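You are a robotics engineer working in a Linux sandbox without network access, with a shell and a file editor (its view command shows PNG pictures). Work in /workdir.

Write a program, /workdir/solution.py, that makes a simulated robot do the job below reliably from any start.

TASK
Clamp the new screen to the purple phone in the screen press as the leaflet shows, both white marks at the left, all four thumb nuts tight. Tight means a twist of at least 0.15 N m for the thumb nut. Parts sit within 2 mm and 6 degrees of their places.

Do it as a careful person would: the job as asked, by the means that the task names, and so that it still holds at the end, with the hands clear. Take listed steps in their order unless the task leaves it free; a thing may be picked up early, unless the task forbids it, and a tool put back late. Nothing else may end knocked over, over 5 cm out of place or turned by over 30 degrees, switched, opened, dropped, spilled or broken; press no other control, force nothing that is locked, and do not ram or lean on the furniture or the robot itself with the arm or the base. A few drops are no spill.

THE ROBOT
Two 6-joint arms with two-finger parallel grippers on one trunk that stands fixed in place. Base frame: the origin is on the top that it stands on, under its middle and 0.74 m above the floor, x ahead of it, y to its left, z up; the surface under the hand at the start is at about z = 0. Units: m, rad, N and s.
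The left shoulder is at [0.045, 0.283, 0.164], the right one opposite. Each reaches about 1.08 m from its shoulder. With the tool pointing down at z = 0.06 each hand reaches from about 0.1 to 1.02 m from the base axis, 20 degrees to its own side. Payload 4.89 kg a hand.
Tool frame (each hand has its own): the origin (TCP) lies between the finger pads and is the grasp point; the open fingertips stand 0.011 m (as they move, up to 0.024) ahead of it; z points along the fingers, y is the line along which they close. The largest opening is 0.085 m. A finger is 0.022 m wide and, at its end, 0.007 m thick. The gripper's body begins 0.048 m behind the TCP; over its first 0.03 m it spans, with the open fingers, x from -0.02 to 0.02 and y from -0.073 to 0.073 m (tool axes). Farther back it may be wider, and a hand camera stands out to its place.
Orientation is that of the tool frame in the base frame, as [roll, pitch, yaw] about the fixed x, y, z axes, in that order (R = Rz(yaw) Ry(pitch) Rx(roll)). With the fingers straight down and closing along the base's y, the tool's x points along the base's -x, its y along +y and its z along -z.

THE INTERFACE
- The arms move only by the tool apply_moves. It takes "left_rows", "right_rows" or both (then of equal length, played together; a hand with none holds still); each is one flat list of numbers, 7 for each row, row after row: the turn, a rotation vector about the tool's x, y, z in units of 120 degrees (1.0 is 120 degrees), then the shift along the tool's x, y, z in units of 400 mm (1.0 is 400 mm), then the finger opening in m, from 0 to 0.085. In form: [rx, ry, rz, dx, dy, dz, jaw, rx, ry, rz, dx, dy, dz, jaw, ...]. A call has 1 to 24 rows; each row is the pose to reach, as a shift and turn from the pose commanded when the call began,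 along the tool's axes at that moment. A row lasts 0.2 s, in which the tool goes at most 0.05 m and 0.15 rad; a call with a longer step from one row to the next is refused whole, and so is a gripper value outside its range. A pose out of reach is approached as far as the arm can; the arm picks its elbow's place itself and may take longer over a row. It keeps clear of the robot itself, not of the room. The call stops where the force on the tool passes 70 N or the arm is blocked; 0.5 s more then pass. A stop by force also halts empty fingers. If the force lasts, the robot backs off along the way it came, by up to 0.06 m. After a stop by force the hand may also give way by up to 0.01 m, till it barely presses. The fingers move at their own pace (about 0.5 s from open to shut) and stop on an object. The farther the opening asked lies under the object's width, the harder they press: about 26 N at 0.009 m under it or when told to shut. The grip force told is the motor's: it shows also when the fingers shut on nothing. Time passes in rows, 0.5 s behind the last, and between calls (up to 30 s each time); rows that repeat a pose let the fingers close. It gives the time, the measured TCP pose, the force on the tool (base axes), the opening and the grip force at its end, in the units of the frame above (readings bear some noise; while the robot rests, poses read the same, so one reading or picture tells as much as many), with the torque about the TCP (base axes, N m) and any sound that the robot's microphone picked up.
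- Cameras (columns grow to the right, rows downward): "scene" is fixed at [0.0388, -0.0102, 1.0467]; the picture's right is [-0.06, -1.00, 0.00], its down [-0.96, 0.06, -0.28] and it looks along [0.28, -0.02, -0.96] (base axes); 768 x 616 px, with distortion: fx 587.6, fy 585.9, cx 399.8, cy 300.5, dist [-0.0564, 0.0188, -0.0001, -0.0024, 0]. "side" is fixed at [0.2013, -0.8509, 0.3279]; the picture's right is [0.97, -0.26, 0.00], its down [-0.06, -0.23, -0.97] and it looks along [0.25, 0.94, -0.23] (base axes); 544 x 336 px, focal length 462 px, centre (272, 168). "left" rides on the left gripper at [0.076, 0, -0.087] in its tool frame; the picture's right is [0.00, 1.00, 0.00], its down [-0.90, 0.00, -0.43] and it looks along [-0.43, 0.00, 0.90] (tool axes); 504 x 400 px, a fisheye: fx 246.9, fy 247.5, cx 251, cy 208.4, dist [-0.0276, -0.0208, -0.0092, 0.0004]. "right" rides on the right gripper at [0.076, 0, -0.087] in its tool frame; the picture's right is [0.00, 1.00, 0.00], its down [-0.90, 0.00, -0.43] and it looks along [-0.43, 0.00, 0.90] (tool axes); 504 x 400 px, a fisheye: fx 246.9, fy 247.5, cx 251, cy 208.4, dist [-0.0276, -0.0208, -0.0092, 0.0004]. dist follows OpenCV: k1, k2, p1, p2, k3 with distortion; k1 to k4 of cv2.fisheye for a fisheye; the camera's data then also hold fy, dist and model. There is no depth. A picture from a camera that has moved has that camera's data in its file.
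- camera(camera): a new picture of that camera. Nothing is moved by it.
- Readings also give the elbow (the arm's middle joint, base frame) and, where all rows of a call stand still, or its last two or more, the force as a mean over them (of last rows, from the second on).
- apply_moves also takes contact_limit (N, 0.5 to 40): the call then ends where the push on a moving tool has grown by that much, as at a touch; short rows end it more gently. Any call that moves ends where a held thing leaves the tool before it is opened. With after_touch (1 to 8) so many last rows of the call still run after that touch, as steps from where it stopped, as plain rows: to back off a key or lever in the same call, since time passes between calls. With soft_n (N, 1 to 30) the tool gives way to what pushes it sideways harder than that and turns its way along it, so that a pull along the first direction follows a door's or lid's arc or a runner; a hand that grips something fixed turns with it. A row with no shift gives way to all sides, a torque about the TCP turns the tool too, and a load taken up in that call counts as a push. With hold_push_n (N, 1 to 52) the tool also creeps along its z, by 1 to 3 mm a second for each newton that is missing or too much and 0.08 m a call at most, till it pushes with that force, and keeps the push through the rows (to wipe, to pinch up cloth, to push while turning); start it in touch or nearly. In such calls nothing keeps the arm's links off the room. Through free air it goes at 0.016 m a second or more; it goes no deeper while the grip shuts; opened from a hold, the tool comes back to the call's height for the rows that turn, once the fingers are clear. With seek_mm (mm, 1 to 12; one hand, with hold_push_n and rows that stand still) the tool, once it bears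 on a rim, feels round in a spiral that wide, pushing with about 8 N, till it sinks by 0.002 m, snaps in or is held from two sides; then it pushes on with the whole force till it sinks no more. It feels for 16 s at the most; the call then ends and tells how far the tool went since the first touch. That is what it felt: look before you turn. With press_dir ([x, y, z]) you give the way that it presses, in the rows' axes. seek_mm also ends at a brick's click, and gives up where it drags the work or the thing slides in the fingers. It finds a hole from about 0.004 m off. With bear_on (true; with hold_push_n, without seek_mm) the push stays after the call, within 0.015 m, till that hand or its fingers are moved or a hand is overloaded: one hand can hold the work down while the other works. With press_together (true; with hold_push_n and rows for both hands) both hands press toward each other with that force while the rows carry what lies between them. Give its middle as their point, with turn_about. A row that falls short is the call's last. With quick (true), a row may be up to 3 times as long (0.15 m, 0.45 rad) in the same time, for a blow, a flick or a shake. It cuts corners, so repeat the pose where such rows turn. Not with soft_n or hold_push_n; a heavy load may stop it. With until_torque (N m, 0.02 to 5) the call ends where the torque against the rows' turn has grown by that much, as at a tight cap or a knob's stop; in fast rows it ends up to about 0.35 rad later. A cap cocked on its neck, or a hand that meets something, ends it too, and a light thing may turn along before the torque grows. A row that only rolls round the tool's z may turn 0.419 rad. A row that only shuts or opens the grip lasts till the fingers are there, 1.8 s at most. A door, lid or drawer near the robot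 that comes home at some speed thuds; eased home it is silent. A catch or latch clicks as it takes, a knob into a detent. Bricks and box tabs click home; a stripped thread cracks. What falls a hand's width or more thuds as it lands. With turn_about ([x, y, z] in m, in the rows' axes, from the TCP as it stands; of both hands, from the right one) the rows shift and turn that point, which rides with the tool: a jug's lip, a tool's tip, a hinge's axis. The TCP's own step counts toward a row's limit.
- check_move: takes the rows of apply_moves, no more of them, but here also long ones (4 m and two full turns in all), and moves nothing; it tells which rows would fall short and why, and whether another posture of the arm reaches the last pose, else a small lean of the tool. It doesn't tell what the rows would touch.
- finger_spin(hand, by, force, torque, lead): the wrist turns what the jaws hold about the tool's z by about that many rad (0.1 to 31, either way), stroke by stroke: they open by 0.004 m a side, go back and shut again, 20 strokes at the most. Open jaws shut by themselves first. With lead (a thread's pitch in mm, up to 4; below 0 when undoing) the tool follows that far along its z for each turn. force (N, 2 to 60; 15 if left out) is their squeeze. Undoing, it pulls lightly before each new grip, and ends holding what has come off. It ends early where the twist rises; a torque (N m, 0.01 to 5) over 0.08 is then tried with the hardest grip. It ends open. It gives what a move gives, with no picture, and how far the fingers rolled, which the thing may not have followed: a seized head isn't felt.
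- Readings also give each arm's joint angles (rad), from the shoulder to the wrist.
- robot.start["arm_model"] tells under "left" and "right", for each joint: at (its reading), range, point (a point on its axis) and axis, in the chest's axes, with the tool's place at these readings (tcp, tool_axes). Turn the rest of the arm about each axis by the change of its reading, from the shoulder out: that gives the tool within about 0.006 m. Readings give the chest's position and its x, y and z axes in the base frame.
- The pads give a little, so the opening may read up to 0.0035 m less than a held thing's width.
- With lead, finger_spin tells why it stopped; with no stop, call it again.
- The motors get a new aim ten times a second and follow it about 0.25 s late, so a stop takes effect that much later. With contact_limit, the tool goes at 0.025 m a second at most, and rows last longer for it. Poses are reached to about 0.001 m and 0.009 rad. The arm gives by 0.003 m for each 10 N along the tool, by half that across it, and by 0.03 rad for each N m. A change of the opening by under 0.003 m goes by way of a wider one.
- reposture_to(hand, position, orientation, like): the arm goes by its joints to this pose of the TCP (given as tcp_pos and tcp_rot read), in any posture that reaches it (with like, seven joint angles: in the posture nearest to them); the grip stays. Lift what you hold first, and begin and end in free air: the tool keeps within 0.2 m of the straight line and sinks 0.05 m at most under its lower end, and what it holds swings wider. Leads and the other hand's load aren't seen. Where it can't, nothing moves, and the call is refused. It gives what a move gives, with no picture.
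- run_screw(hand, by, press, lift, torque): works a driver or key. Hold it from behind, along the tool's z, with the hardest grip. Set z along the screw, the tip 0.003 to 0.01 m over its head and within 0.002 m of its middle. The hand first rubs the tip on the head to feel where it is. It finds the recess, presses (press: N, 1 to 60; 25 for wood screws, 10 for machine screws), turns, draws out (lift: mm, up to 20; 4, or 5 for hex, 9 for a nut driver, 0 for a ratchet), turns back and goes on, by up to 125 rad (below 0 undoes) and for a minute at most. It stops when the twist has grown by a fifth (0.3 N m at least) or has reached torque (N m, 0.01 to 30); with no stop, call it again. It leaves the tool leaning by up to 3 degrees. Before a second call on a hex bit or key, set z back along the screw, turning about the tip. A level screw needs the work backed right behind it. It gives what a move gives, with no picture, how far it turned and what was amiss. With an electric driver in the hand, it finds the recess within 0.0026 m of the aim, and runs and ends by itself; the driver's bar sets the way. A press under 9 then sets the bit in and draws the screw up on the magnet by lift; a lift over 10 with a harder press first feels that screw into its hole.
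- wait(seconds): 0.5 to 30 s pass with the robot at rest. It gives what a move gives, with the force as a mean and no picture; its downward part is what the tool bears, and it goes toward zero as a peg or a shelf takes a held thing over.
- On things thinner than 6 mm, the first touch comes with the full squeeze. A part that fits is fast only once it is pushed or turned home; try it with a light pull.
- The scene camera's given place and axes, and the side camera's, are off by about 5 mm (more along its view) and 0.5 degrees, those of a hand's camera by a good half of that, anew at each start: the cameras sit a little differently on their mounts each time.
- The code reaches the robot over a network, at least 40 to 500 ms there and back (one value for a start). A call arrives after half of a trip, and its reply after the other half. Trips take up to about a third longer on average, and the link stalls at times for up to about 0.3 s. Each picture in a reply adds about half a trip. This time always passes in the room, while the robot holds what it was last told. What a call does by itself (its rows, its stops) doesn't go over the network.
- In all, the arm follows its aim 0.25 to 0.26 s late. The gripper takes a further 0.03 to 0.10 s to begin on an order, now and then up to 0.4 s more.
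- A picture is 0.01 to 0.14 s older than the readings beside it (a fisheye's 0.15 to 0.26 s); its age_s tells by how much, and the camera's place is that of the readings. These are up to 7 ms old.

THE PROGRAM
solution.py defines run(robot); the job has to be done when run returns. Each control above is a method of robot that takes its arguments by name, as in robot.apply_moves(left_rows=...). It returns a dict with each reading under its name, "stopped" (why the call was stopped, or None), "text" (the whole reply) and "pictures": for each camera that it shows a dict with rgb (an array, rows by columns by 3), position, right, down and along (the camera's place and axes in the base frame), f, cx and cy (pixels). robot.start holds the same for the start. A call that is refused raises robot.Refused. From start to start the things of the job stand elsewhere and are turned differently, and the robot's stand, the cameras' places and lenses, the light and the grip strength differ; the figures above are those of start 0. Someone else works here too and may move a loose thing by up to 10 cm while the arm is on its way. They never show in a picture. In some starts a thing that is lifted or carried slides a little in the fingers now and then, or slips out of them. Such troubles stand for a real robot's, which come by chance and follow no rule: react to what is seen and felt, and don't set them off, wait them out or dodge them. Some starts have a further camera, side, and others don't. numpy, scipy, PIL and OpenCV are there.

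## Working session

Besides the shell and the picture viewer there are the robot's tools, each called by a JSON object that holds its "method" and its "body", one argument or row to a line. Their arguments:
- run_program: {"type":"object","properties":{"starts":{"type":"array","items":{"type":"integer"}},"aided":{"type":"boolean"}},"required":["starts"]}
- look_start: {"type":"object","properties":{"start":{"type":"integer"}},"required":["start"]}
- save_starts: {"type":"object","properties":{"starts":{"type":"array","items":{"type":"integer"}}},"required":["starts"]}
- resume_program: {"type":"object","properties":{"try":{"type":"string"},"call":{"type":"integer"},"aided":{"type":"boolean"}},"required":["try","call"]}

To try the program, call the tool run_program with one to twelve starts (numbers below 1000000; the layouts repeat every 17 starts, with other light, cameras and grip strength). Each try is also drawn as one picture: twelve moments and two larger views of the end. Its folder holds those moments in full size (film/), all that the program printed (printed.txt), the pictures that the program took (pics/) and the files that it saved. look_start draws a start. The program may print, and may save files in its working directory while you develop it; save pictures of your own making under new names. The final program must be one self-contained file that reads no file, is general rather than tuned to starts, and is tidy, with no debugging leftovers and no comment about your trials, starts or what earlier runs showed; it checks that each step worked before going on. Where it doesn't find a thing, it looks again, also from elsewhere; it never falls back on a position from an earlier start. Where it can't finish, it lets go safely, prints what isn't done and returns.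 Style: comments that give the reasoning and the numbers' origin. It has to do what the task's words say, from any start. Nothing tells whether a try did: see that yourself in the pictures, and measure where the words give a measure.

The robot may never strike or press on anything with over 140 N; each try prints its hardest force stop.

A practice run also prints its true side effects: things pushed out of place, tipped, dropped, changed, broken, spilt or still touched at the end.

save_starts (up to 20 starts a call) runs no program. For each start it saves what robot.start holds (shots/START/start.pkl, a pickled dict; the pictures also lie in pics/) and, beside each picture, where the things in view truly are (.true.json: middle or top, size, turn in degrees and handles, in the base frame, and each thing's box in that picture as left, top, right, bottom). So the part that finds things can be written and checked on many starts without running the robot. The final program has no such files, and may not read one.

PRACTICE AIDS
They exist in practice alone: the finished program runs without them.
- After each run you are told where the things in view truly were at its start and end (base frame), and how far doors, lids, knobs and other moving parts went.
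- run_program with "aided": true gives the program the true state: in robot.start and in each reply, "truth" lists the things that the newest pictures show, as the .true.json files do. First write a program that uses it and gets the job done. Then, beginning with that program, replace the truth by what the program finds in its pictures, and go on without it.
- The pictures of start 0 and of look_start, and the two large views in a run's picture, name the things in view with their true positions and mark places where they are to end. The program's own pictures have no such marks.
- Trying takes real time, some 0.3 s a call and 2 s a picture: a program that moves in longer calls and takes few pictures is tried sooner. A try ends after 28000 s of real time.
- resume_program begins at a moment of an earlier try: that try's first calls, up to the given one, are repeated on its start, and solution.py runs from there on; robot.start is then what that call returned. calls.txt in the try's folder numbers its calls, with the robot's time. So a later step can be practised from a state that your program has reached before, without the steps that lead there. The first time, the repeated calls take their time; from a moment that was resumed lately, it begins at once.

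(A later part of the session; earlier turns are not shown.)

```bash
cd /workdir && ls && wc -l src/*.py && cat src/00_head.py src/05_parts.py src/10_arm.py
```

```text
build.sh
cl.sh
dev.py
devlog.py
devrun.py
drops.py
e1.py
e2.py
e3.py
exp1.py
exp2.py
exp_base.py
fit0.py
mont.py
nuts.py
orc.py
pics
pm.py
pm2.py
rp.py
runs
shots
slides.py
sm.sh
solution.py
src
start0
stats.py
t1.py
t2.py
t3.py
t4.py
t5.py
t6.py
tmp
tp.py
ts.py
tsv.py
tv.py
     8 src/00_head.py
    40 src/05_parts.py
   202 src/10_arm.py
   457 src/20_vision.py
   125 src/22_fallen.py
   126 src/25_bench.py
   276 src/30_motion.py
   126 src/35_grips.py
   205 src/37_sight.py
   348 src/40_job.py
    10 src/50_run.py
  1923 total
"""Clamp the new screen to the phone in the screen press."""
import itertools

import cv2
import numpy as np
from scipy.ndimage import map_coordinates
from scipy.sparse.csgraph import dijkstra
from scipy.spatial.transform import Rotation


# --------------------------------------------------------------------------------------
# The kit. Sizes are in metres, measured in close pictures and by touch. A part's frame has
# its origin in the middle of its underside and x along its length.
# --------------------------------------------------------------------------------------
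SIZE = {'press': (0.176, 0.124, 0.014), 'mat': (0.180, 0.160, 0.003),
        'phone': (0.132, 0.060, 0.008), 'screen': (0.128, 0.056, 0.002),
        'pad': (0.131, 0.059, 0.004), 'plate': (0.131, 0.059, 0.008),
        'bar': (0.112, 0.018, 0.010), 'buffer': (0.018, 0.018, 0.010),
        'nut': (0.025, 0.025, 0.014)}
NUT_HUB, HUB_RADIUS = 0.0045, 0.008                 # a nut's wheel stands this high on its hub
RADIUS = {'buffer': 0.0087, 'nut': 0.0124}          # as their edges show
SLABS = ('phone', 'screen', 'pad', 'plate')         # the leaflet's steps 2 to 5
MARKED = ('phone', 'screen')
RINGS = ('buffer', 'nut')
COUNT = {'press': 1, 'phone': 1, 'screen': 1, 'pad': 1, 'plate': 1, 'bar': 2, 'buffer': 4, 'nut': 4}
MAT_OFFSET = 0.235                                  # of each mat from the middle between them
RISER, RISER_OFFSET = (0.044, 0.110, 0.012), 0.047  # two blocks on each mat carry the slabs

# In the press's frame its label runs along the edge at -y, so the white marks belong at -x.
STUDS = [(x, y) for x in (-0.036, 0.036) for y in (-0.046, 0.046)]
STUD_TOP = 0.064
NEST_INNER, NEST_OUTER, NEST_ARM_END, NEST_TOP = (0.0665, 0.0305), (0.0765, 0.0384), 0.050, 0.032
# Height of each part's underside in the finished stack.
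SEAT = {'phone': 0.014, 'screen': 0.021, 'pad': 0.023, 'plate': 0.027, 'bar': 0.035,
        'buffer': 0.045, 'nut': 0.055}

# The leaflet's sheet, from the middle of its lower edge: half width, lean back and height.
LEAFLET_HALF, LEAFLET_DEPTH, LEAFLET_TOP = 0.212, 0.150, 0.270

# What isn't part of the job keeps its place by the mats: ranges of x and y from the middle
# between the mats, and heights.
FURNITURE = {'left wall': ((-1.5, 1.0), (0.60, 1.2), 2.0), 'back wall': ((0.415, 1.0), (-2.0, 2.0), 2.0),
             'cup': ((0.285, 0.390), (-0.425, -0.320), 0.125), 'bottle': ((0.275, 0.355), (0.46, 0.54), 0.21),
             'other kit, small parts': ((-0.10, 0.14), (-0.58, -0.43), 0.03),
             'other kit, posts': ((-0.045, 0.05), (-0.465, -0.44), 0.085),
             'other kit, tall parts': ((-0.11, 0.165), (-1.2, -0.505), 0.21),
             'other kit, leaflet': ((0.18, 0.42), (-1.2, -0.66), 0.29)}
WORKTOP = (-0.37, 0.40), (-0.43, 0.58)              # where loose parts may lie, likewise


# --------------------------------------------------------------------------------------
# Geometry
# --------------------------------------------------------------------------------------
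UP = np.array([0.0, 0.0, 1.0])


def wrap(angle, period=2 * np.pi):
    return (angle + period / 2) % period - period / 2


def turn(vector):
    """Rotation matrix of a rotation vector."""
    return cv2.Rodrigues(np.asarray(vector, float))[0]


def turn_of(matrix):
    """Rotation vector of a rotation matrix."""
    return Rotation.from_matrix(matrix).as_rotvec()


class Pose:
    """A place p and axes R (columns) in some frame."""

    def __init__(self, p, R=None):
        self.p = np.array(p, float)
        self.R = np.eye(3) if R is None else R

    @staticmethod
    def flat(x, y, z=0.0, yaw=0.0):
        return Pose([x, y, z], turn(UP * yaw))

    @property
    def yaw(self):
        return np.arctan2(self.R[1, 0], self.R[0, 0])

    def __matmul__(self, other):
        return Pose(self.out(other.p), self.R @ other.R)

    def inverse(self):
        return Pose(-self.R.T @ self.p, self.R.T)

    def out(self, points):
        return np.asarray(points) @ self.R.T + self.p

    def into(self, points):
        return (np.asarray(points) - self.p) @ self.R

    def moved(self, shift):
        return Pose(self.p + shift, self.R)

    def nudged(self, step):
        """Shifted by step[:3] and turned by step[3:], both in its own axes."""
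        return Pose(self.out(step[:3]), self.R @ turn(step[3:]))

    def apart(self, other):
        """Distance on the plan."""
        return np.linalg.norm((self.p - other.p)[:2])


HALF_TURN = Pose.flat(0, 0, 0, np.pi)


def rolled(angle):
    return Pose([0, 0, 0], turn([angle, 0, 0]))


def middle(kind, pose):
    return pose @ Pose([0, 0, SIZE[kind][2] / 2])


def tool_axes(heading, lean=0.0, roll=0.0):
    """Fingers down, the camera's side (tool x) towards `heading`. A lean about the closing
    line moves the wrist away from the camera's side, a roll towards one finger."""
    c, s = np.cos(heading), np.sin(heading)
    return np.array([[c, s, 0], [s, -c, 0], [0, 0, -1.0]]) @ turn([roll, 0, 0]) @ turn([0, lean, 0])


def tip_reach(opening):
    """How far the fingertips stand ahead of the TCP (measured by touching the bench)."""
    return np.interp(opening, [0.0, 0.018, 0.025, 0.040, 0.056, 0.060, 0.070, 0.085],
                     [0.0239, 0.0242, 0.0240, 0.0225, 0.0198, 0.0189, 0.0160, 0.0107])


# --------------------------------------------------------------------------------------
# The arms as chains of balls
# --------------------------------------------------------------------------------------
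# The right arm, from robot.start["arm_model"]; the left one is its mirror image.
ARM_BASE = np.array([0.06, -0.42, 0.164])
UPPER_ARM, FOREARM, SIDE_STEP, WRIST_LINK, HAND_LENGTH = 0.425, 0.392, 0.134, 0.100, 0.242
# Joint ranges (swing, shoulder, elbow, three of the wrist), a little inside the real ones
# and away from the stretched elbow and the straight wrist, where steering is poor.
JOINT_LOW = np.array([-2.9, -1.60, 0.25, -1.10, 0.45, -2.98])
JOINT_HIGH = np.array([2.9, 1.90, 2.82, 4.70, 2.69, 2.98])


def chain(start, end, radius, count):
    return np.c_[np.linspace(start, end, count), np.full(count, radius)]


# The trunk as the pictures show it: a foot, a bracket and a pole that leans backwards.
TRUNK = np.vstack([[[0, 0, 0.025, 0.053]],
                   chain([-0.10, 0.012, 0.08], [0.064, 0.012, 0.08], 0.02, 9),
                   chain([-0.10, -0.012, 0.08], [0.064, -0.012, 0.08], 0.02, 9),
                   chain([0, 0, 0.10], [-0.17, 0, 0.80], 0.028, 22)])


def hand_balls(opening):
    """Balls (x, y, z, radius) round the gripper and its camera, in the tool frame."""
    tip, half = tip_reach(opening), opening / 2
    finger = np.array([[x, half + y, tip - back, r] for x in (-0.007, 0.0, 0.007)
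                       for y, back, r in ((0.0035, 0.004, 0.0045), (0.004, 0.012, 0.005),
                                          (0.006, 0.025, 0.007))]
                      + [[0, half + 0.014, tip - 0.044, 0.016],
                         [0, 0.047 + 0.11 * opening, -0.066, 0.018],
                         [0, 0.016 + half / 2, -0.050, 0.019]])
    body = [[0, 0, -0.088, 0.042], [0, 0, -0.125, 0.040],
            [0.078, 0, -0.102, 0.030], [0.045, 0, -0.128, 0.022]]
    return np.vstack([finger, finger * [1, -1, 1, 1], body])


class Linkage:
    """One arm's kinematics in the posture that it starts in. A configuration is (swing,
    reach and height of the wrist, the wrist's pitch, bend and roll): straight lines between
    configurations go round the arm's own base and keep an upright tool upright."""
    FOOT, INNER, OUTER = 3, 15, 26                  # the balls up to the shoulder, elbow and wrist

    def __init__(self, side):
        self.mirror = np.array([1.0, 1.0 if side == 'right' else -1.0, 1.0])
        self.base = ARM_BASE * self.mirror

    def config(self, pose):
        """The configuration for a tool pose; NaN where the wrist can't get there."""
        x, z = pose.R[:, 0] * self.mirror, pose.R[:, 2] * self.mirror
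        wrist = pose.p * self.mirror - HAND_LENGTH * z - ARM_BASE
        distance = np.hypot(wrist[0], wrist[1])
        if distance < SIDE_STEP + 0.01:
            return np.full(6, np.nan)
        swing = wrap(np.arctan2(wrist[1], wrist[0]) - np.arcsin(SIDE_STEP / distance))
        ahead = np.array([np.cos(swing), np.sin(swing), 0])
        pitch = np.arctan2(-z @ ahead, -z[2])
        link = np.cos(pitch) * ahead - np.sin(pitch) * UP
        wrist = wrist - WRIST_LINK * link
        return np.array([swing, wrist @ ahead, wrist[2], pitch, np.arccos(z @ np.cross(UP, ahead)),
                         np.arctan2(-x @ np.cross(z, link), -x @ link)])

    def frames(self, configs):
        swing, reach, height, pitch, bend, roll = np.atleast_2d(configs).T[:, :, None]
        ahead = np.cos(swing) * [1, 0, 0] + np.sin(swing) * [0, 1, 0]
        side = np.cross(UP, ahead)
        link = np.cos(pitch) * ahead - np.sin(pitch) * UP
        z = np.cos(bend) * side - np.sin(bend) * (np.sin(pitch) * ahead + np.cos(pitch) * UP)
        x = -np.cos(roll) * link - np.sin(roll) * np.cross(z, link)
        wrist = ARM_BASE + reach * ahead + height * UP
        tcp = wrist + SIDE_STEP * side + WRIST_LINK * link + HAND_LENGTH * z
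        x, z = x * self.mirror, z * self.mirror
        return ahead, side, link, wrist, tcp * self.mirror, np.stack([x, np.cross(z, x), z], -1)

    def pose(self, config):
        tcp, axes = self.frames(config)[-2:]
        return Pose(tcp[0], axes[0])

    def joints(self, configs):
        swing, reach, height, pitch, bend, roll = np.atleast_2d(configs).T
        elbow = np.arccos(np.clip((reach ** 2 + height ** 2 - UPPER_ARM ** 2 - FOREARM ** 2)
                                  / (2 * UPPER_ARM * FOREARM), -1, 1))
        shoulder = np.arctan2(reach, height) - np.arctan2(
            FOREARM * np.sin(elbow), UPPER_ARM + FOREARM * np.cos(elbow))
        return np.stack([swing, shoulder, elbow, shoulder + elbow - pitch, bend, roll], -1)

    def in_range(self, configs):
        joints = self.joints(configs)
        return np.all((joints > JOINT_LOW) & (joints < JOINT_HIGH), axis=1)

    def balls(self, configs, carried):
        """Centres (configuration, ball, 3) and radii of the arm's links, followed by those of
        `carried`, balls in the tool frame. The radii are the housings' in the pictures."""
        ahead, side, link, wrist, tcp, axes = self.frames(configs)
        shoulder = self.joints(configs)[:, 1:2]
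        base = ARM_BASE + 0 * ahead
        elbow = base + UPPER_ARM * (np.sin(shoulder) * ahead + np.cos(shoulder) * UP)
        outer = wrist + SIDE_STEP * side
        links = [(base - 0.13 * UP, base, 0.065, 3),
                 (base + 0.06 * side, base + 0.155 * side, 0.062, 3),
                 (base + 0.138 * side, elbow + 0.138 * side, 0.052, 10),
                 (elbow + 0.155 * side, elbow + 0.01 * side, 0.062, 3),
                 (elbow + 0.007 * side, wrist + 0.007 * side, 0.044, 10),
                 (wrist - 0.015 * side, outer, 0.043, 4),
                 (outer - 0.015 * link, outer + WRIST_LINK * link, 0.043, 3)]
        centres = [np.linspace(a, b, n, axis=1) * self.mirror for a, b, _, n in links]
        carried = np.vstack([chain([0, 0, -0.257], [0, 0, -0.165], 0.043, 4), carried])
        centres.append(tcp[:, None] + carried[:, :3] @ axes.transpose(0, 2, 1))
        radii = [np.full(n, r) for _, _, r, n in links] + [carried[:, 3]]
        return np.concatenate(centres, 1), np.concatenate(radii)


def ball_gap(centres, radii, others, other_radii):
    """Per configuration, the least gap between two sets of balls."""
    a, b = centres.astype(np.float32), others.astype(np.float32)
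    square = (a * a).sum(-1)[..., None] + (b * b).sum(-1)[..., None, :] - 2 * a @ np.swapaxes(b, -1, -2)
    return ((np.sqrt(np.abs(square)) - other_radii.astype(np.float32)).min(2) - radii).min(1)
```

```bash
cd /workdir && cat src/20_vision.py
```

```text
# --------------------------------------------------------------------------------------
# Pictures
# --------------------------------------------------------------------------------------
def ramp(value, low, high):
    return np.clip((value - low) / (high - low), 0, 1)


def corners(*values):
    """Every combination of the values given for each coordinate."""
    return np.array(list(itertools.product(*values)), float)


BALL_SKIN = corners(*[(-1, 0, 1)] * 3)
BALL_SKIN = 1.1 * BALL_SKIN / np.maximum(np.linalg.norm(BALL_SKIN, axis=1, keepdims=True), 1)


def finger_solids(opening):
    """Convex pieces, in the tool frame, that cover the gripper as its own camera sees it."""
    tip, half = tip_reach(opening), opening / 2
    pad = corners((-0.012, 0.012), (half - 0.0015, half + 0.009), (tip + 0.0015, tip - 0.040))
    outer = np.vstack([corners((-0.015, 0.015), (half + 0.002, half + 0.020), [tip - 0.026]),
                       corners((-0.020, 0.020), (half, half + 0.034), [tip - 0.046]),
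                       corners((-0.020, 0.020), (0.030, 0.072), [-0.085])])
    inner = np.vstack([corners((-0.021, 0.021), (half + 0.001, half + 0.016), [tip - 0.040]),
                       corners((-0.021, 0.021), (0.002, 0.025), [-0.080])])
    pieces = [piece * [1, side, 1] for piece in (pad, outer, inner) for side in (1, -1)]
    return pieces + [corners((-0.02, 0.034), (-0.04, 0.04), (-0.064, -0.09))]


class View:
    """A picture with its camera. A hand's camera is placed by the tool's pose and the arm's
    mount, so the view gains from a later calibration of that mount."""

    def __init__(self, picture, arm=None, tool=None):
        self.lens, self.arm, self.tool = picture, arm, tool
        self.rgb = np.asarray(picture['rgb'], np.float32)
        self.smooth = cv2.GaussianBlur(self.rgb, (0, 0), 0.7)
        self.given = Pose(picture['position'], np.array([picture[k] for k in ('right', 'down', 'along')]).T)
        self.hidden = np.zeros(self.rgb.shape[:2], np.uint8)
        if picture.get('model') == 'fisheye':
            # The picture is a disc; its black corners are the dark areas that reach the frame's.
            _, labels = cv2.connectedComponents((self.smooth.max(2) < 14).astype(np.uint8))
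            rim = np.isin(labels, [k for k in labels[[0, 0, -1, -1], [0, -1, 0, -1]] if k])
            rows, columns = np.indices(rim.shape)
            rim &= np.hypot(columns - picture['cx'], rows - picture['cy']) > 0.45 * rim.shape[1]
            self.hidden = cv2.dilate(rim.astype(np.uint8), np.ones((9, 9), np.uint8))
        self.tone = None

    @property
    def pose(self):
        return self.tool @ self.arm.mount if self.arm else self.given

    def pixels(self, local):
        """Pixels of points given in the camera's frame; far outside where out of sight."""
        lens = self.lens
        x, y, z = np.moveaxis(local, -1, 0)
        k = lens.get('dist', np.zeros(5))
        if lens.get('model') == 'fisheye':
            radius = np.hypot(x, y) + 1e-12
            angle = np.arctan2(radius, z)
            bent = angle * np.polyval([k[3], k[2], k[1], k[0], 1], np.minimum(angle, 1.25) ** 2)
            u, v = x * bent / radius, y * bent / radius
        else:
            x, y = x / np.maximum(z, 0.01), y / np.maximum(z, 0.01)
            square = np.minimum(x * x + y * y, 2.5)
            gain = np.polyval([k[4], k[1], k[0], 1], square)
            u = x * gain + np.clip(2 * k[2] * x * y + k[3] * (square + 2 * x * x), -0.1, 0.1)
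            v = y * gain + np.clip(k[2] * (square + 2 * y * y) + 2 * k[3] * x * y, -0.1, 0.1)
        return np.stack([lens['f'] * u + lens['cx'], lens.get('fy', lens['f']) * v + lens['cy']], -1)

    def project(self, points):
        return self.pixels(self.pose.into(points))

    def grain(self, point):
        """Metres that a pixel covers on the bench near this point."""
        spots = self.project(point + 0.001 * np.array([[0, 0, 0], [1, 0, 0], [0, 1, 0]]))
        return 0.001 / np.sqrt(abs(np.linalg.det(spots[1:] - spots[0])) + 1e-9)

    def lowered(self, pose, foot, height):
        """Where a part seen at `pose` is if its underside is really at the height `foot`."""
        eye = self.pose.p - UP * height
        return Pose(eye + (pose.p - eye) * (foot - eye[2]) / (pose.p[2] - eye[2]), pose.R)

    def shows(self, pixels, hidden=None):
        hidden = self.hidden if hidden is None else hidden
        limit = np.array(hidden.shape[::-1]) - 2
        safe = np.clip(pixels, 1, limit)
        spot = np.rint(safe).astype(int)
        return np.all(safe == pixels, -1) & (hidden[spot[..., 1], spot[..., 0]] == 0)

    def masked(self, solids, hidden=None):
        """The mask of hidden pixels with those behind these convex solids added."""
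        hidden = (self.hidden if hidden is None else hidden).copy()
        for solid in solids:
            local = self.pose.into(solid)
            if local[:, 2].max() > 0.02:
                if len(solid) < 20:                 # long edges bend in a fisheye
                    local = np.linspace(local[:, None], local[None], 5).reshape(-1, 3)
                outline = np.clip(self.pixels(local), -4000, 4000).astype(np.int32)
                cv2.fillConvexPoly(hidden, cv2.convexHull(outline), 1)
        return hidden

    def balance(self, beige=None):
        """Express colours as log ratios (red/green, blue/green, green) against the bench's
        beige, which takes out each camera's exposure and colour cast. Gives that beige; the
        one passed in serves where too little of the bench shows."""
        log = np.log(self.smooth + 8)
        tone = np.dstack([log[..., 0] - log[..., 1], log[..., 2] - log[..., 1], log[..., 1]])
        below = self.pose.p[:2] if self.arm else (0.3, 0.1)
        span = np.linspace(-0.3, 0.3, 70)
        spots = self.project(corners(np.clip(below[0] + span, 0.05, 0.5), below[1] + span, [0]))
        spots = np.rint(spots[self.shows(spots)]).astype(int)
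        sample = tone[spots[:, 1], spots[:, 0]]
        warmth = sample[:, 0] - sample[:, 1]
        sample = sample[(warmth > 0.08) & (warmth < 0.55) & (sample[:, 0] < 0.25)]
        if len(sample) > 50:
            beige = np.median(sample, 0)
        self.tone = tone - np.float32(np.median(tone, (0, 1)) if beige is None else beige)
        return beige

    def sample(self, points, hidden=None):
        """Colours at points (rows, columns, 3), and where they are in sight."""
        spots = self.project(points).astype(np.float32)
        seen = self.shows(spots, hidden)
        spots = np.clip(spots, -1, 5000)
        return cv2.remap(self.tone, spots[..., 0], spots[..., 1], cv2.INTER_LINEAR), seen

    def patch(self, frame, x, y, z):
        """Colours in sight on a rectangle given in a frame by its ranges of x and y."""
        tone, seen = self.sample(frame.out(corners(np.linspace(*x, 9), np.linspace(*y, 9), [z]))[None])
        return tone[seen]


COLOUR = {'pad': 'orange', 'bar': 'red', 'buffer': 'yellow', 'nut': 'dull'}


def colour_maps(tone):
    """How far each colour is that of a part. Against the bench, (red/green, blue/green) is
    (0.7, 0.1) on a bar, (0.53, -0.39) on the pad, (0.13, -0.9) on a buffer, (-0.29, 0.38) on
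    a mat and (-0.06, 0.16) on anything grey, however bright."""
    a, b, light = np.moveaxis(tone, -1, 0)
    blue = ramp(b - a, 0.42, 0.55) * ramp(light, -1.2, -0.9)
    dark = ramp(-light, 0.45, 0.85) * ramp(-a, -0.25, -0.12) * ramp(b, -0.25, -0.1) * (1 - blue)
    grey = np.maximum(ramp(b - a, 0.07, 0.15) * (1 - blue), dark)
    return {'red': ramp(a, 0.17, 0.33) * ramp(b, -0.22, -0.1), 'blue': blue, 'dark': dark, 'grey': grey,
            'orange': ramp(a, 0.25, 0.4) * ramp(-b, 0.1, 0.22),
            'yellow': ramp(-b, 0.15, 0.35) * ramp(-a, -0.4, -0.28),
            'dull': grey * ramp(-light, 0.05, 0.35)}


# --------------------------------------------------------------------------------------
# Finding parts: their shapes are matched to colour maps of the bench as seen from above
# --------------------------------------------------------------------------------------
def outside(x, y, kind):
    """Distance from a part's outline on the plan, negative within it."""
    length, width, _ = SIZE[kind]
    radius = width / 2 if kind in RINGS + ('bar',) else 0.006
    dx, dy = np.abs(x) - length / 2 + radius, np.abs(y) - width / 2 + radius
    return np.hypot(np.maximum(dx, 0), np.maximum(dy, 0)) + np.minimum(np.maximum(dx, dy), 0) - radius


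def pattern(kind, x, y):
    """Regions (colour, weight, where) whose weighted mean colours add up to 1 on the part."""
    if kind == 'mats':
        edge = outside(x, np.abs(y) - MAT_OFFSET, 'mat')
        return [('blue', 1, (edge < -0.001) & (edge > -0.009)), ('blue', -1, (edge > 0.002) & (edge < 0.012))]
    edge = outside(x, y, kind)
    if kind == 'press':
        nest = np.maximum(np.abs(x) - NEST_OUTER[0], np.abs(y) - NEST_OUTER[1])
        walls = (nest < 0) & (nest > -0.009) & (np.abs(x) > NEST_ARM_END)
        return [('dark', 0.7, walls), ('dark', -0.5, (edge < -0.003) & (nest > 0.005)),
                ('grey', 0.3, (edge < -0.003) & (nest > 0.003)), ('grey', -0.3, (edge > 0.008) & (edge < 0.016))]
    colour = COLOUR.get(kind, 'grey')
    if kind in RINGS:
        return [(colour, 1, (edge < -0.0005) & (np.hypot(x, y) > 0.004)),
                (colour, -1.5, (edge > 0.005) & (edge < 0.011))]
    return [(colour, 0.5, edge < -0.002), (colour, 0.5, (edge < -0.001) & (edge > -0.007)),
            (colour, -1, (edge > 0.002) & (edge < 0.009))]


def match(view, kind, xs, ys, foot, hidden=None, least=0.5):
    """(score, pose) of the places within the ranges xs, ys where a part that stands at the
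    height `foot` fits the view, best first. A half-hidden one scores less."""
    fine = xs[1] - xs[0] < 0.4
    step = (0.001 if fine else 0.002) if kind in RINGS else 0.003 if fine or kind == 'bar' else 0.004
    half = {'mats': 0.34, 'press': 0.125}.get(kind) or np.hypot(*SIZE[kind][:2]) / 2 + 0.012
    height = {'mats': 0.002, 'press': 0.023}.get(kind) or SIZE[kind][2] * 0.8
    gx, gy = np.arange(xs[0] - half, xs[1] + half, step), np.arange(ys[0] - half, ys[1] + half, step)
    grid = np.stack(np.meshgrid(gx, gy, [foot + height], indexing='ij'), -1)[:, :, 0]
    tone, seen = view.sample(grid, hidden)
    seen = seen.astype(np.float32)
    maps = colour_maps(tone)
    offsets = np.arange(-round(half / step), round(half / step) + 1) * step
    u, v = np.meshgrid(offsets, offsets, indexing='ij')
    yaws = {'mats': np.radians(np.arange(-9, 10, 3)), 'buffer': [0.0], 'nut': [0.0]}.get(
        kind, np.radians(np.arange(0, 180, 6 if fine else 7.5)))
    best, best_yaw = np.zeros_like(seen), np.zeros_like(seen)
    for yaw in yaws:
        score, sight = 0, 1
        for colour, weight, where in pattern(kind, u * np.cos(yaw) + v * np.sin(yaw),
                                             v * np.cos(yaw) - u * np.sin(yaw)):
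            kernel = (where / where.sum()).astype(np.float32)
            share, total = [cv2.filter2D(layer, -1, kernel, borderType=cv2.BORDER_CONSTANT)
                            for layer in (seen, maps[colour] * seen)]
            score = score + weight * total / np.maximum(share, 0.1)
            sight = np.minimum(sight, share)
        score = score * (0.5 + 0.5 * sight) * (sight > 0.3)
        best_yaw[score > best] = yaw
        best = np.maximum(best, score)
    best[(gx < xs[0]) | (gx > xs[1])] = 0
    best[:, (gy < ys[0]) | (gy > ys[1])] = 0
    found = []
    while best.max() > least and len(found) < 12:
        i, j = np.unravel_index(best.argmax(), best.shape)
        pose = Pose.flat(gx[i], gy[j], foot, best_yaw[i, j])
        found.append((float(best[i, j]), pose))
        if kind == 'mats':
            break
        local = pose.into(grid)
        best[outside(local[..., 0], local[..., 1], kind) < 0.4 * SIZE[kind][1]] = 0
    return found


def mark_contrast(view, pose, kind):
    """How much brighter than its surroundings the white mark is, taken at -x, for the pose
    as it is and turned end for end."""
    contrasts = []
    for frame in (pose, pose @ Pose.flat(0, 0, 0, np.pi)):
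        top = SIZE[kind][2]
        mark = view.patch(frame, (-0.060, -0.053), (-0.006, 0.006), top)
        beside = view.patch(frame, (-0.049, -0.042), (-0.012, 0.012), top)
        enough = min(len(mark), len(beside)) > 20
        contrasts.append(np.percentile(mark[:, 2], 70) - np.median(beside[:, 2]) if enough else 0.0)
    return contrasts


def tell_slab(view, pose):
    """Which of the three grey slabs this is, and its pose with any white mark at -x. The
    phone has an orange plug opposite its mark; the screen is black unless it glares."""
    turned = pose @ Pose.flat(0, 0, 0, np.pi)
    plugs = [view.patch(frame, (0.044, 0.055), (-0.007, 0.007), 0.006) for frame in (pose, turned)]
    warmth = [np.percentile(p[:, 0] - p[:, 1], 70) if len(p) > 20 else 0.0 for p in plugs]
    if max(warmth) > 0.2:
        return 'phone', pose if warmth[0] > warmth[1] else turned
    marks = mark_contrast(view, pose, 'screen')
    middle = view.patch(pose, (-0.028, 0.028), (-0.015, 0.015), 0.004)
    flanks = np.vstack([view.patch(frame, (0.039, 0.050), (-0.02, 0.02), 0.004) for frame in (pose, turned)])
    if min(len(middle), len(flanks)) < 20:
        return 'plate', pose
    middle, flanks = np.median(middle[:, 2]), np.median(flanks[:, 2])
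    if flanks > -0.6 and flanks - middle > 0.5 and max(marks) < 0.6:
        return 'phone', pose if marks[0] > marks[1] else turned
    if max(marks) > 0.4 or min(middle, flanks) < -0.9:
        return 'screen', pose if marks[0] > marks[1] else turned
    return 'plate', pose


def label_contrast(view, press):
    """Print on the press's edge at -y less that on its edge at +y: the lettering makes the
    brightness along its line vary where bare metal's doesn't."""
    busy = []
    for side in (-1, 1):
        line = press.out(corners(np.linspace(-0.022, 0.022, 60), side * np.array([0.054, 0.055, 0.056]), [0.014]))
        beside = line + press.R[:, 1] * side * -0.006
        (on, seen), (off, seen_too) = view.sample(line[None]), view.sample(beside[None])
        if (seen & seen_too).mean() < 0.7:
            return 0.0
        busy.append(np.median((off - on)[seen & seen_too][:, 2]))
    return busy[0] - busy[1]


def find_leaflet(views, bench):
    """The leaflet's foot: the pose at which the sheet's lower and side edges best divide pale
    paper from the bench. It stands somewhere behind the mats."""
    slope = np.array([LEAFLET_DEPTH, 0, LEAFLET_TOP]) / np.hypot(LEAFLET_DEPTH, LEAFLET_TOP)
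    along = np.outer(np.linspace(-0.19, 0.19, 16), [0, 1, 0])
    rise = np.outer(np.linspace(0.02, 0.12, 5), slope)
    paper = np.vstack([along + 0.014 * slope] + [rise + [0, s * (LEAFLET_HALF - 0.007), 0] for s in (1, -1)])
    bare = np.vstack([along - [0.010, 0, 0]] + [rise + [0, s * (LEAFLET_HALF + 0.007), 0] for s in (1, -1)])
    best = np.array([bench.p[0] + 0.2, bench.p[1], 0.0])
    for spans, counts in (((0.09, 0.15, 0.35), (19, 31, 15)), ((0.012, 0.016, 0.05), (9, 9, 9))):
        trials = best + corners(*[np.linspace(-s, s, n) for s, n in zip(spans, counts)])
        cos, sin = np.cos(trials[:, 2:]), np.sin(trials[:, 2:])
        total, count = 0, 0
        for view in views:
            pale, seen = [], True
            for points in (paper, bare):
                x, y, z = points.T
                tone, shown = view.sample(np.stack([trials[:, :1] + cos * x - sin * y,
                                                    trials[:, 1:2] + sin * x + cos * y, z + 0 * cos], -1))
                pale.append(np.clip(tone[..., 1] - tone[..., 0], -0.05, 0.15) + 0.3 * np.clip(tone[..., 2], -0.4, 0.3))
                seen = seen & shown
            total = total + (np.clip(pale[0] - pale[1], -0.1, 0.2) * seen).sum(1)
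            count = count + seen.sum(1)
        score = total / np.maximum(count, 0.7 * np.max(count) + 1)
        best = trials[score.argmax()]
    return Pose.flat(best[0], best[1], 0, best[2]) if score.max() > 0.07 else None


# --------------------------------------------------------------------------------------
# Measuring parts: their edges are fitted to the picture's, to a fraction of a pixel
# --------------------------------------------------------------------------------------
# Mixes of red, green, blue and log(blue/green) that rise on leaving a region of that colour.
# The last holds in the fingers' shadow too. ANY takes a change of whatever kind, for surfaces
# that mirror the light.
DARK, BRIGHT, ANY = (0.33, 0.33, 0.33, 0), (-0.33, -0.33, -0.33, 0), (0, 0, 0, 0)
RED, ORANGE, YELLOW = (-0.8, 0.8, 0, 0), (-0.7, 0, 0.7, 0), (0, 0, 0, 60)


FOOT = 0.0003
def side(start, end, count):
    """Points and outward normals along a side of an outline that runs anticlockwise."""
    dx, dy = np.subtract(end, start) / np.linalg.norm(np.subtract(end, start))
    return np.c_[np.linspace(start, end, count), np.tile([dy, -dx], (count, 1))]


def rectangle(length, width, trim, spacing, x=0.0):
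    a, b = length / 2, width / 2
    long = side((trim - a, -b), (a - trim, -b), max(2, round(length / spacing / 1.5)))
    short = side((a, trim - b), (a, b - trim), max(2, round(width / spacing)))
    return np.vstack([long, short, -long, -short]) + [x, 0, 0, 0]


def circle(radius, count, x=0.0, span=(0, 2 * np.pi)):
    angles = np.linspace(*span, count, endpoint=False)
    normals = np.c_[np.cos(angles), np.sin(angles)]
    return np.c_[normals * radius + [x, 0], normals]


def outline(kind, count):
    """About that many points (x, y, normal x, normal y) round a part's rim."""
    length, width, _ = SIZE[kind]
    if kind in RINGS:
        return circle(RADIUS[kind], count)
    if kind == 'bar':
        flank, cap = side((-0.036, -0.009), (0.036, -0.009), count // 4 + 1), circle(0.010, count // 4 - 1, 0.046, (-1.6, 1.85))
        return np.vstack([flank, cap, -flank, -cap])
    return rectangle(length, width, 0.008, 0.29 / count)


def edges_of(kind, eye):
    """Rows (x, y, z, normal x, normal y, colour mix) of the edges that show from `eye`, all
    in the part's frame."""
    def edge(rim, top, mix, foot=None):
        # Where a wall faces the camera, its outline against the background is its far end.
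        facing = ((eye[:2] - rim[:, :2]) * rim[:, 2:]).sum(1) > 0
        z = np.where(facing == (eye[2] > top), top if foot is None else foot, top)
        return np.c_[rim[:, :2], z, rim[:, 2:], np.tile(mix, (len(z), 1))]

    if kind in ('press', 'filled press'):
        (xi, yi), (xo, yo), end = NEST_INNER, NEST_OUTER, NEST_ARM_END
        half = [side((xo, 0.002), (xo, yo - 0.004), 11), side((xo - 0.004, yo), (end + 0.003, yo), 8),
                side((end, yo - 0.002), (end, yi + 0.004), 2)]
        if kind == 'press':
            half += [side((xi, yi - 0.008), (xi, 0.002), 8), side((end + 0.003, yi), (xi - 0.007, yi), 4)]
        walls = np.vstack([np.vstack(half) * [sx, sy, sx, sy] for sx in (1, -1) for sy in (1, -1)])
        base = edge(rectangle(0.176, 0.124, 0.012, 0.007), 0.0133, ANY, 0)
        # The walls' upper edges are bevelled by 2 mm.
        return np.vstack([edge(walls, NEST_TOP - 0.002, DARK, 0.014), base[base[:, 2] > 0]])
    if kind == 'screen mark':
        return edge(rectangle(0.0045, 0.018, 0.002, 0.002, -0.0572), SIZE['screen'][2], BRIGHT)
    length, width, top = SIZE[kind]
    if kind == 'phone':                             # battery, mark and plug are flat prints
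        return np.vstack([edge(rectangle(0.0716, 0.0415, 0.003, 0.003, 0.002), top, DARK),
                          edge(rectangle(0.005, 0.018, 0.002, 0.004, -0.056), top, BRIGHT),
                          edge(rectangle(0.012, 0.018, 0.003, 0.004, 0.0495), top, ORANGE)])
    if kind in SLABS:
        return edge(outline(kind, 83), top - 0.0003, ORANGE if kind == 'pad' else ANY, FOOT if kind == 'plate' else 0.0003)
    if kind == 'bar':
        return edge(outline(kind, 60), top, RED, 0)
    if kind == 'buffer':
        return edge(outline(kind, 48), top, YELLOW, 0.0005)
    hub = circle(HUB_RADIUS, 32)
    hub = hub[(hub[:, 2:] @ eye[:2] > max(eye[2], 0))]      # where the wheel doesn't hide it
    hole = [edge(circle(0.0033, 16), top * (eye[2] > 0), DARK)] * int(abs(eye[2]) > 0.4 * np.hypot(*eye[:2]))
    return np.vstack([edge(outline(kind, 48), top, DARK, NUT_HUB), edge(hub, 0, ANY), *hole])


def edge_offsets(view, local, rows, hidden, reach):
    """For edge rows of a part at `local` (its pose in the camera's frame): their pixels, their
    outward directions, how far outward the picture's edges lie (NaN: none), and which show."""
    points, normals = rows[:, :3], np.c_[rows[:, 3:5], np.zeros(len(rows))]
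    spots, ahead, beyond = [view.pixels(local.out(points + 0.001 * d)) for d in (0, np.cross(UP, normals), normals)]
    across = (ahead - spots)[:, ::-1] * [1, -1]
    across *= (np.sign(((beyond - spots) * across).sum(1)) / (np.linalg.norm(across, axis=1) + 1e-9))[:, None]
    steps = np.arange(-reach - 1, reach + 1.01, 0.25)
    line = spots[:, None] + steps[:, None] * across[:, None]
    profile = np.stack([map_coordinates(layer, (line[..., 1], line[..., 0]), order=1, mode='nearest')
                        for layer in (*np.moveaxis(view.smooth, -1, 0), view.tone[..., 1])], -1)
    change, steps, line = profile[:, 6:] - profile[:, :-6], steps[3:-3], line[:, 3:-3]
    mix = rows[:, None, 5:]
    strength = np.where(mix.any(-1), (change * mix).sum(-1), np.linalg.norm(change, axis=-1) * 0.58)
    # Only peaks count, and of two the nearer unless the other is much stronger.
    peaks = np.zeros_like(strength)
    middle = strength[:, 1:-1]
    peaks[:, 1:-1] = middle * ((middle >= strength[:, :-2]) & (middle > strength[:, 2:]))
    peaks *= view.shows(line, hidden)
    k = np.clip((peaks * np.exp(-0.8 * (steps / reach) ** 2)).argmax(1), 1, len(steps) - 2)
    n = np.arange(len(k))
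    before, at, after = strength[n, k - 1], peaks[n, k], strength[n, k + 1]
    offsets = steps[k] + 0.125 * (before - after) / np.minimum(before - 2 * at + after, -1e-6)
    shown = view.shows(spots, hidden)
    return spots, across, np.where(shown & (at > 5), offsets, np.nan), shown


def fit_edges(kind, views, place, spread, hidden, reaches):
    """Robust least squares for numbers x with the prior 0 +- spread, where place(view, x) is
    the part's pose in that view's camera frame. Gives x, and the share of the edges in sight
    that agree within a pixel."""
    spread = np.asarray(spread, float)
    x = np.zeros(len(spread))
    for reach in reaches:
        slopes, misses, in_sight = [], [], 0
        for view in views:
            local = place(view, x)
            rows = edges_of(kind, local.inverse().p)
            spots, across, offsets, shown = edge_offsets(view, local, rows, hidden, reach)
            moves = [((view.pixels(place(view, x + d).out(rows[:, :3])) - spots) * across).sum(1) / 1e-5
                     for d in 1e-5 * np.eye(len(x))]
            found = np.isfinite(offsets)
            slopes.append(np.array(moves).T[found])
            misses.append(offsets[found])
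            in_sight += shown.sum()
        slopes, misses = np.vstack(slopes), np.concatenate(misses)
        if len(misses) < 8:
            return x, 0.0
        change = np.zeros(len(x))
        for scale in np.geomspace(reach, max(0.5, reach / 5), 6):
            weights = 1 / (1 + ((misses - slopes @ change) / scale) ** 2) ** 2
            normal = (slopes.T * weights) @ slopes + np.diag(spread ** -2)
            change = np.linalg.solve(normal, (slopes.T * weights) @ misses - x / spread ** 2)
        x = x + change
    return x, (np.abs(misses - slopes @ change) < 1).sum() / in_sight


LYING = (0.01, 0.01, 1e-5, 1e-5, 1e-5, 0.2)         # free to shift and turn on the plan only


def measure(views, kind, guess, spread=LYING, hidden=None, reaches=(8, 5, 3, 2, 2)):
    """A part's pose near a guess, and the share of its edges that agree."""
    starts = {view: view.pose.inverse() @ guess for view in views}
    x, share = fit_edges(kind, views, lambda view, x: starts[view].nudged(x), spread, hidden, reaches)
    return guess.nudged(x), share


def calibrate(arm, views, press, kind):
    """Correct the mount of an arm's camera, which is off by some 3 mm and 0.3 degrees, so that
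    views from different sides agree on the press. Gives the press's pose and the edges' share."""
    def place(view, x):
        return (view.tool @ arm.mount.nudged(x[6:])).inverse() @ press.nudged(x[:6])

    x, share = fit_edges(kind, views, place, LYING + (0.004,) * 3 + (0.008,) * 3, None, (14, 10, 6, 4, 3, 2, 2))
    if share > 0.5:
        arm.mount = arm.mount.nudged(x[6:])
    return press.nudged(x[:6]), share
```

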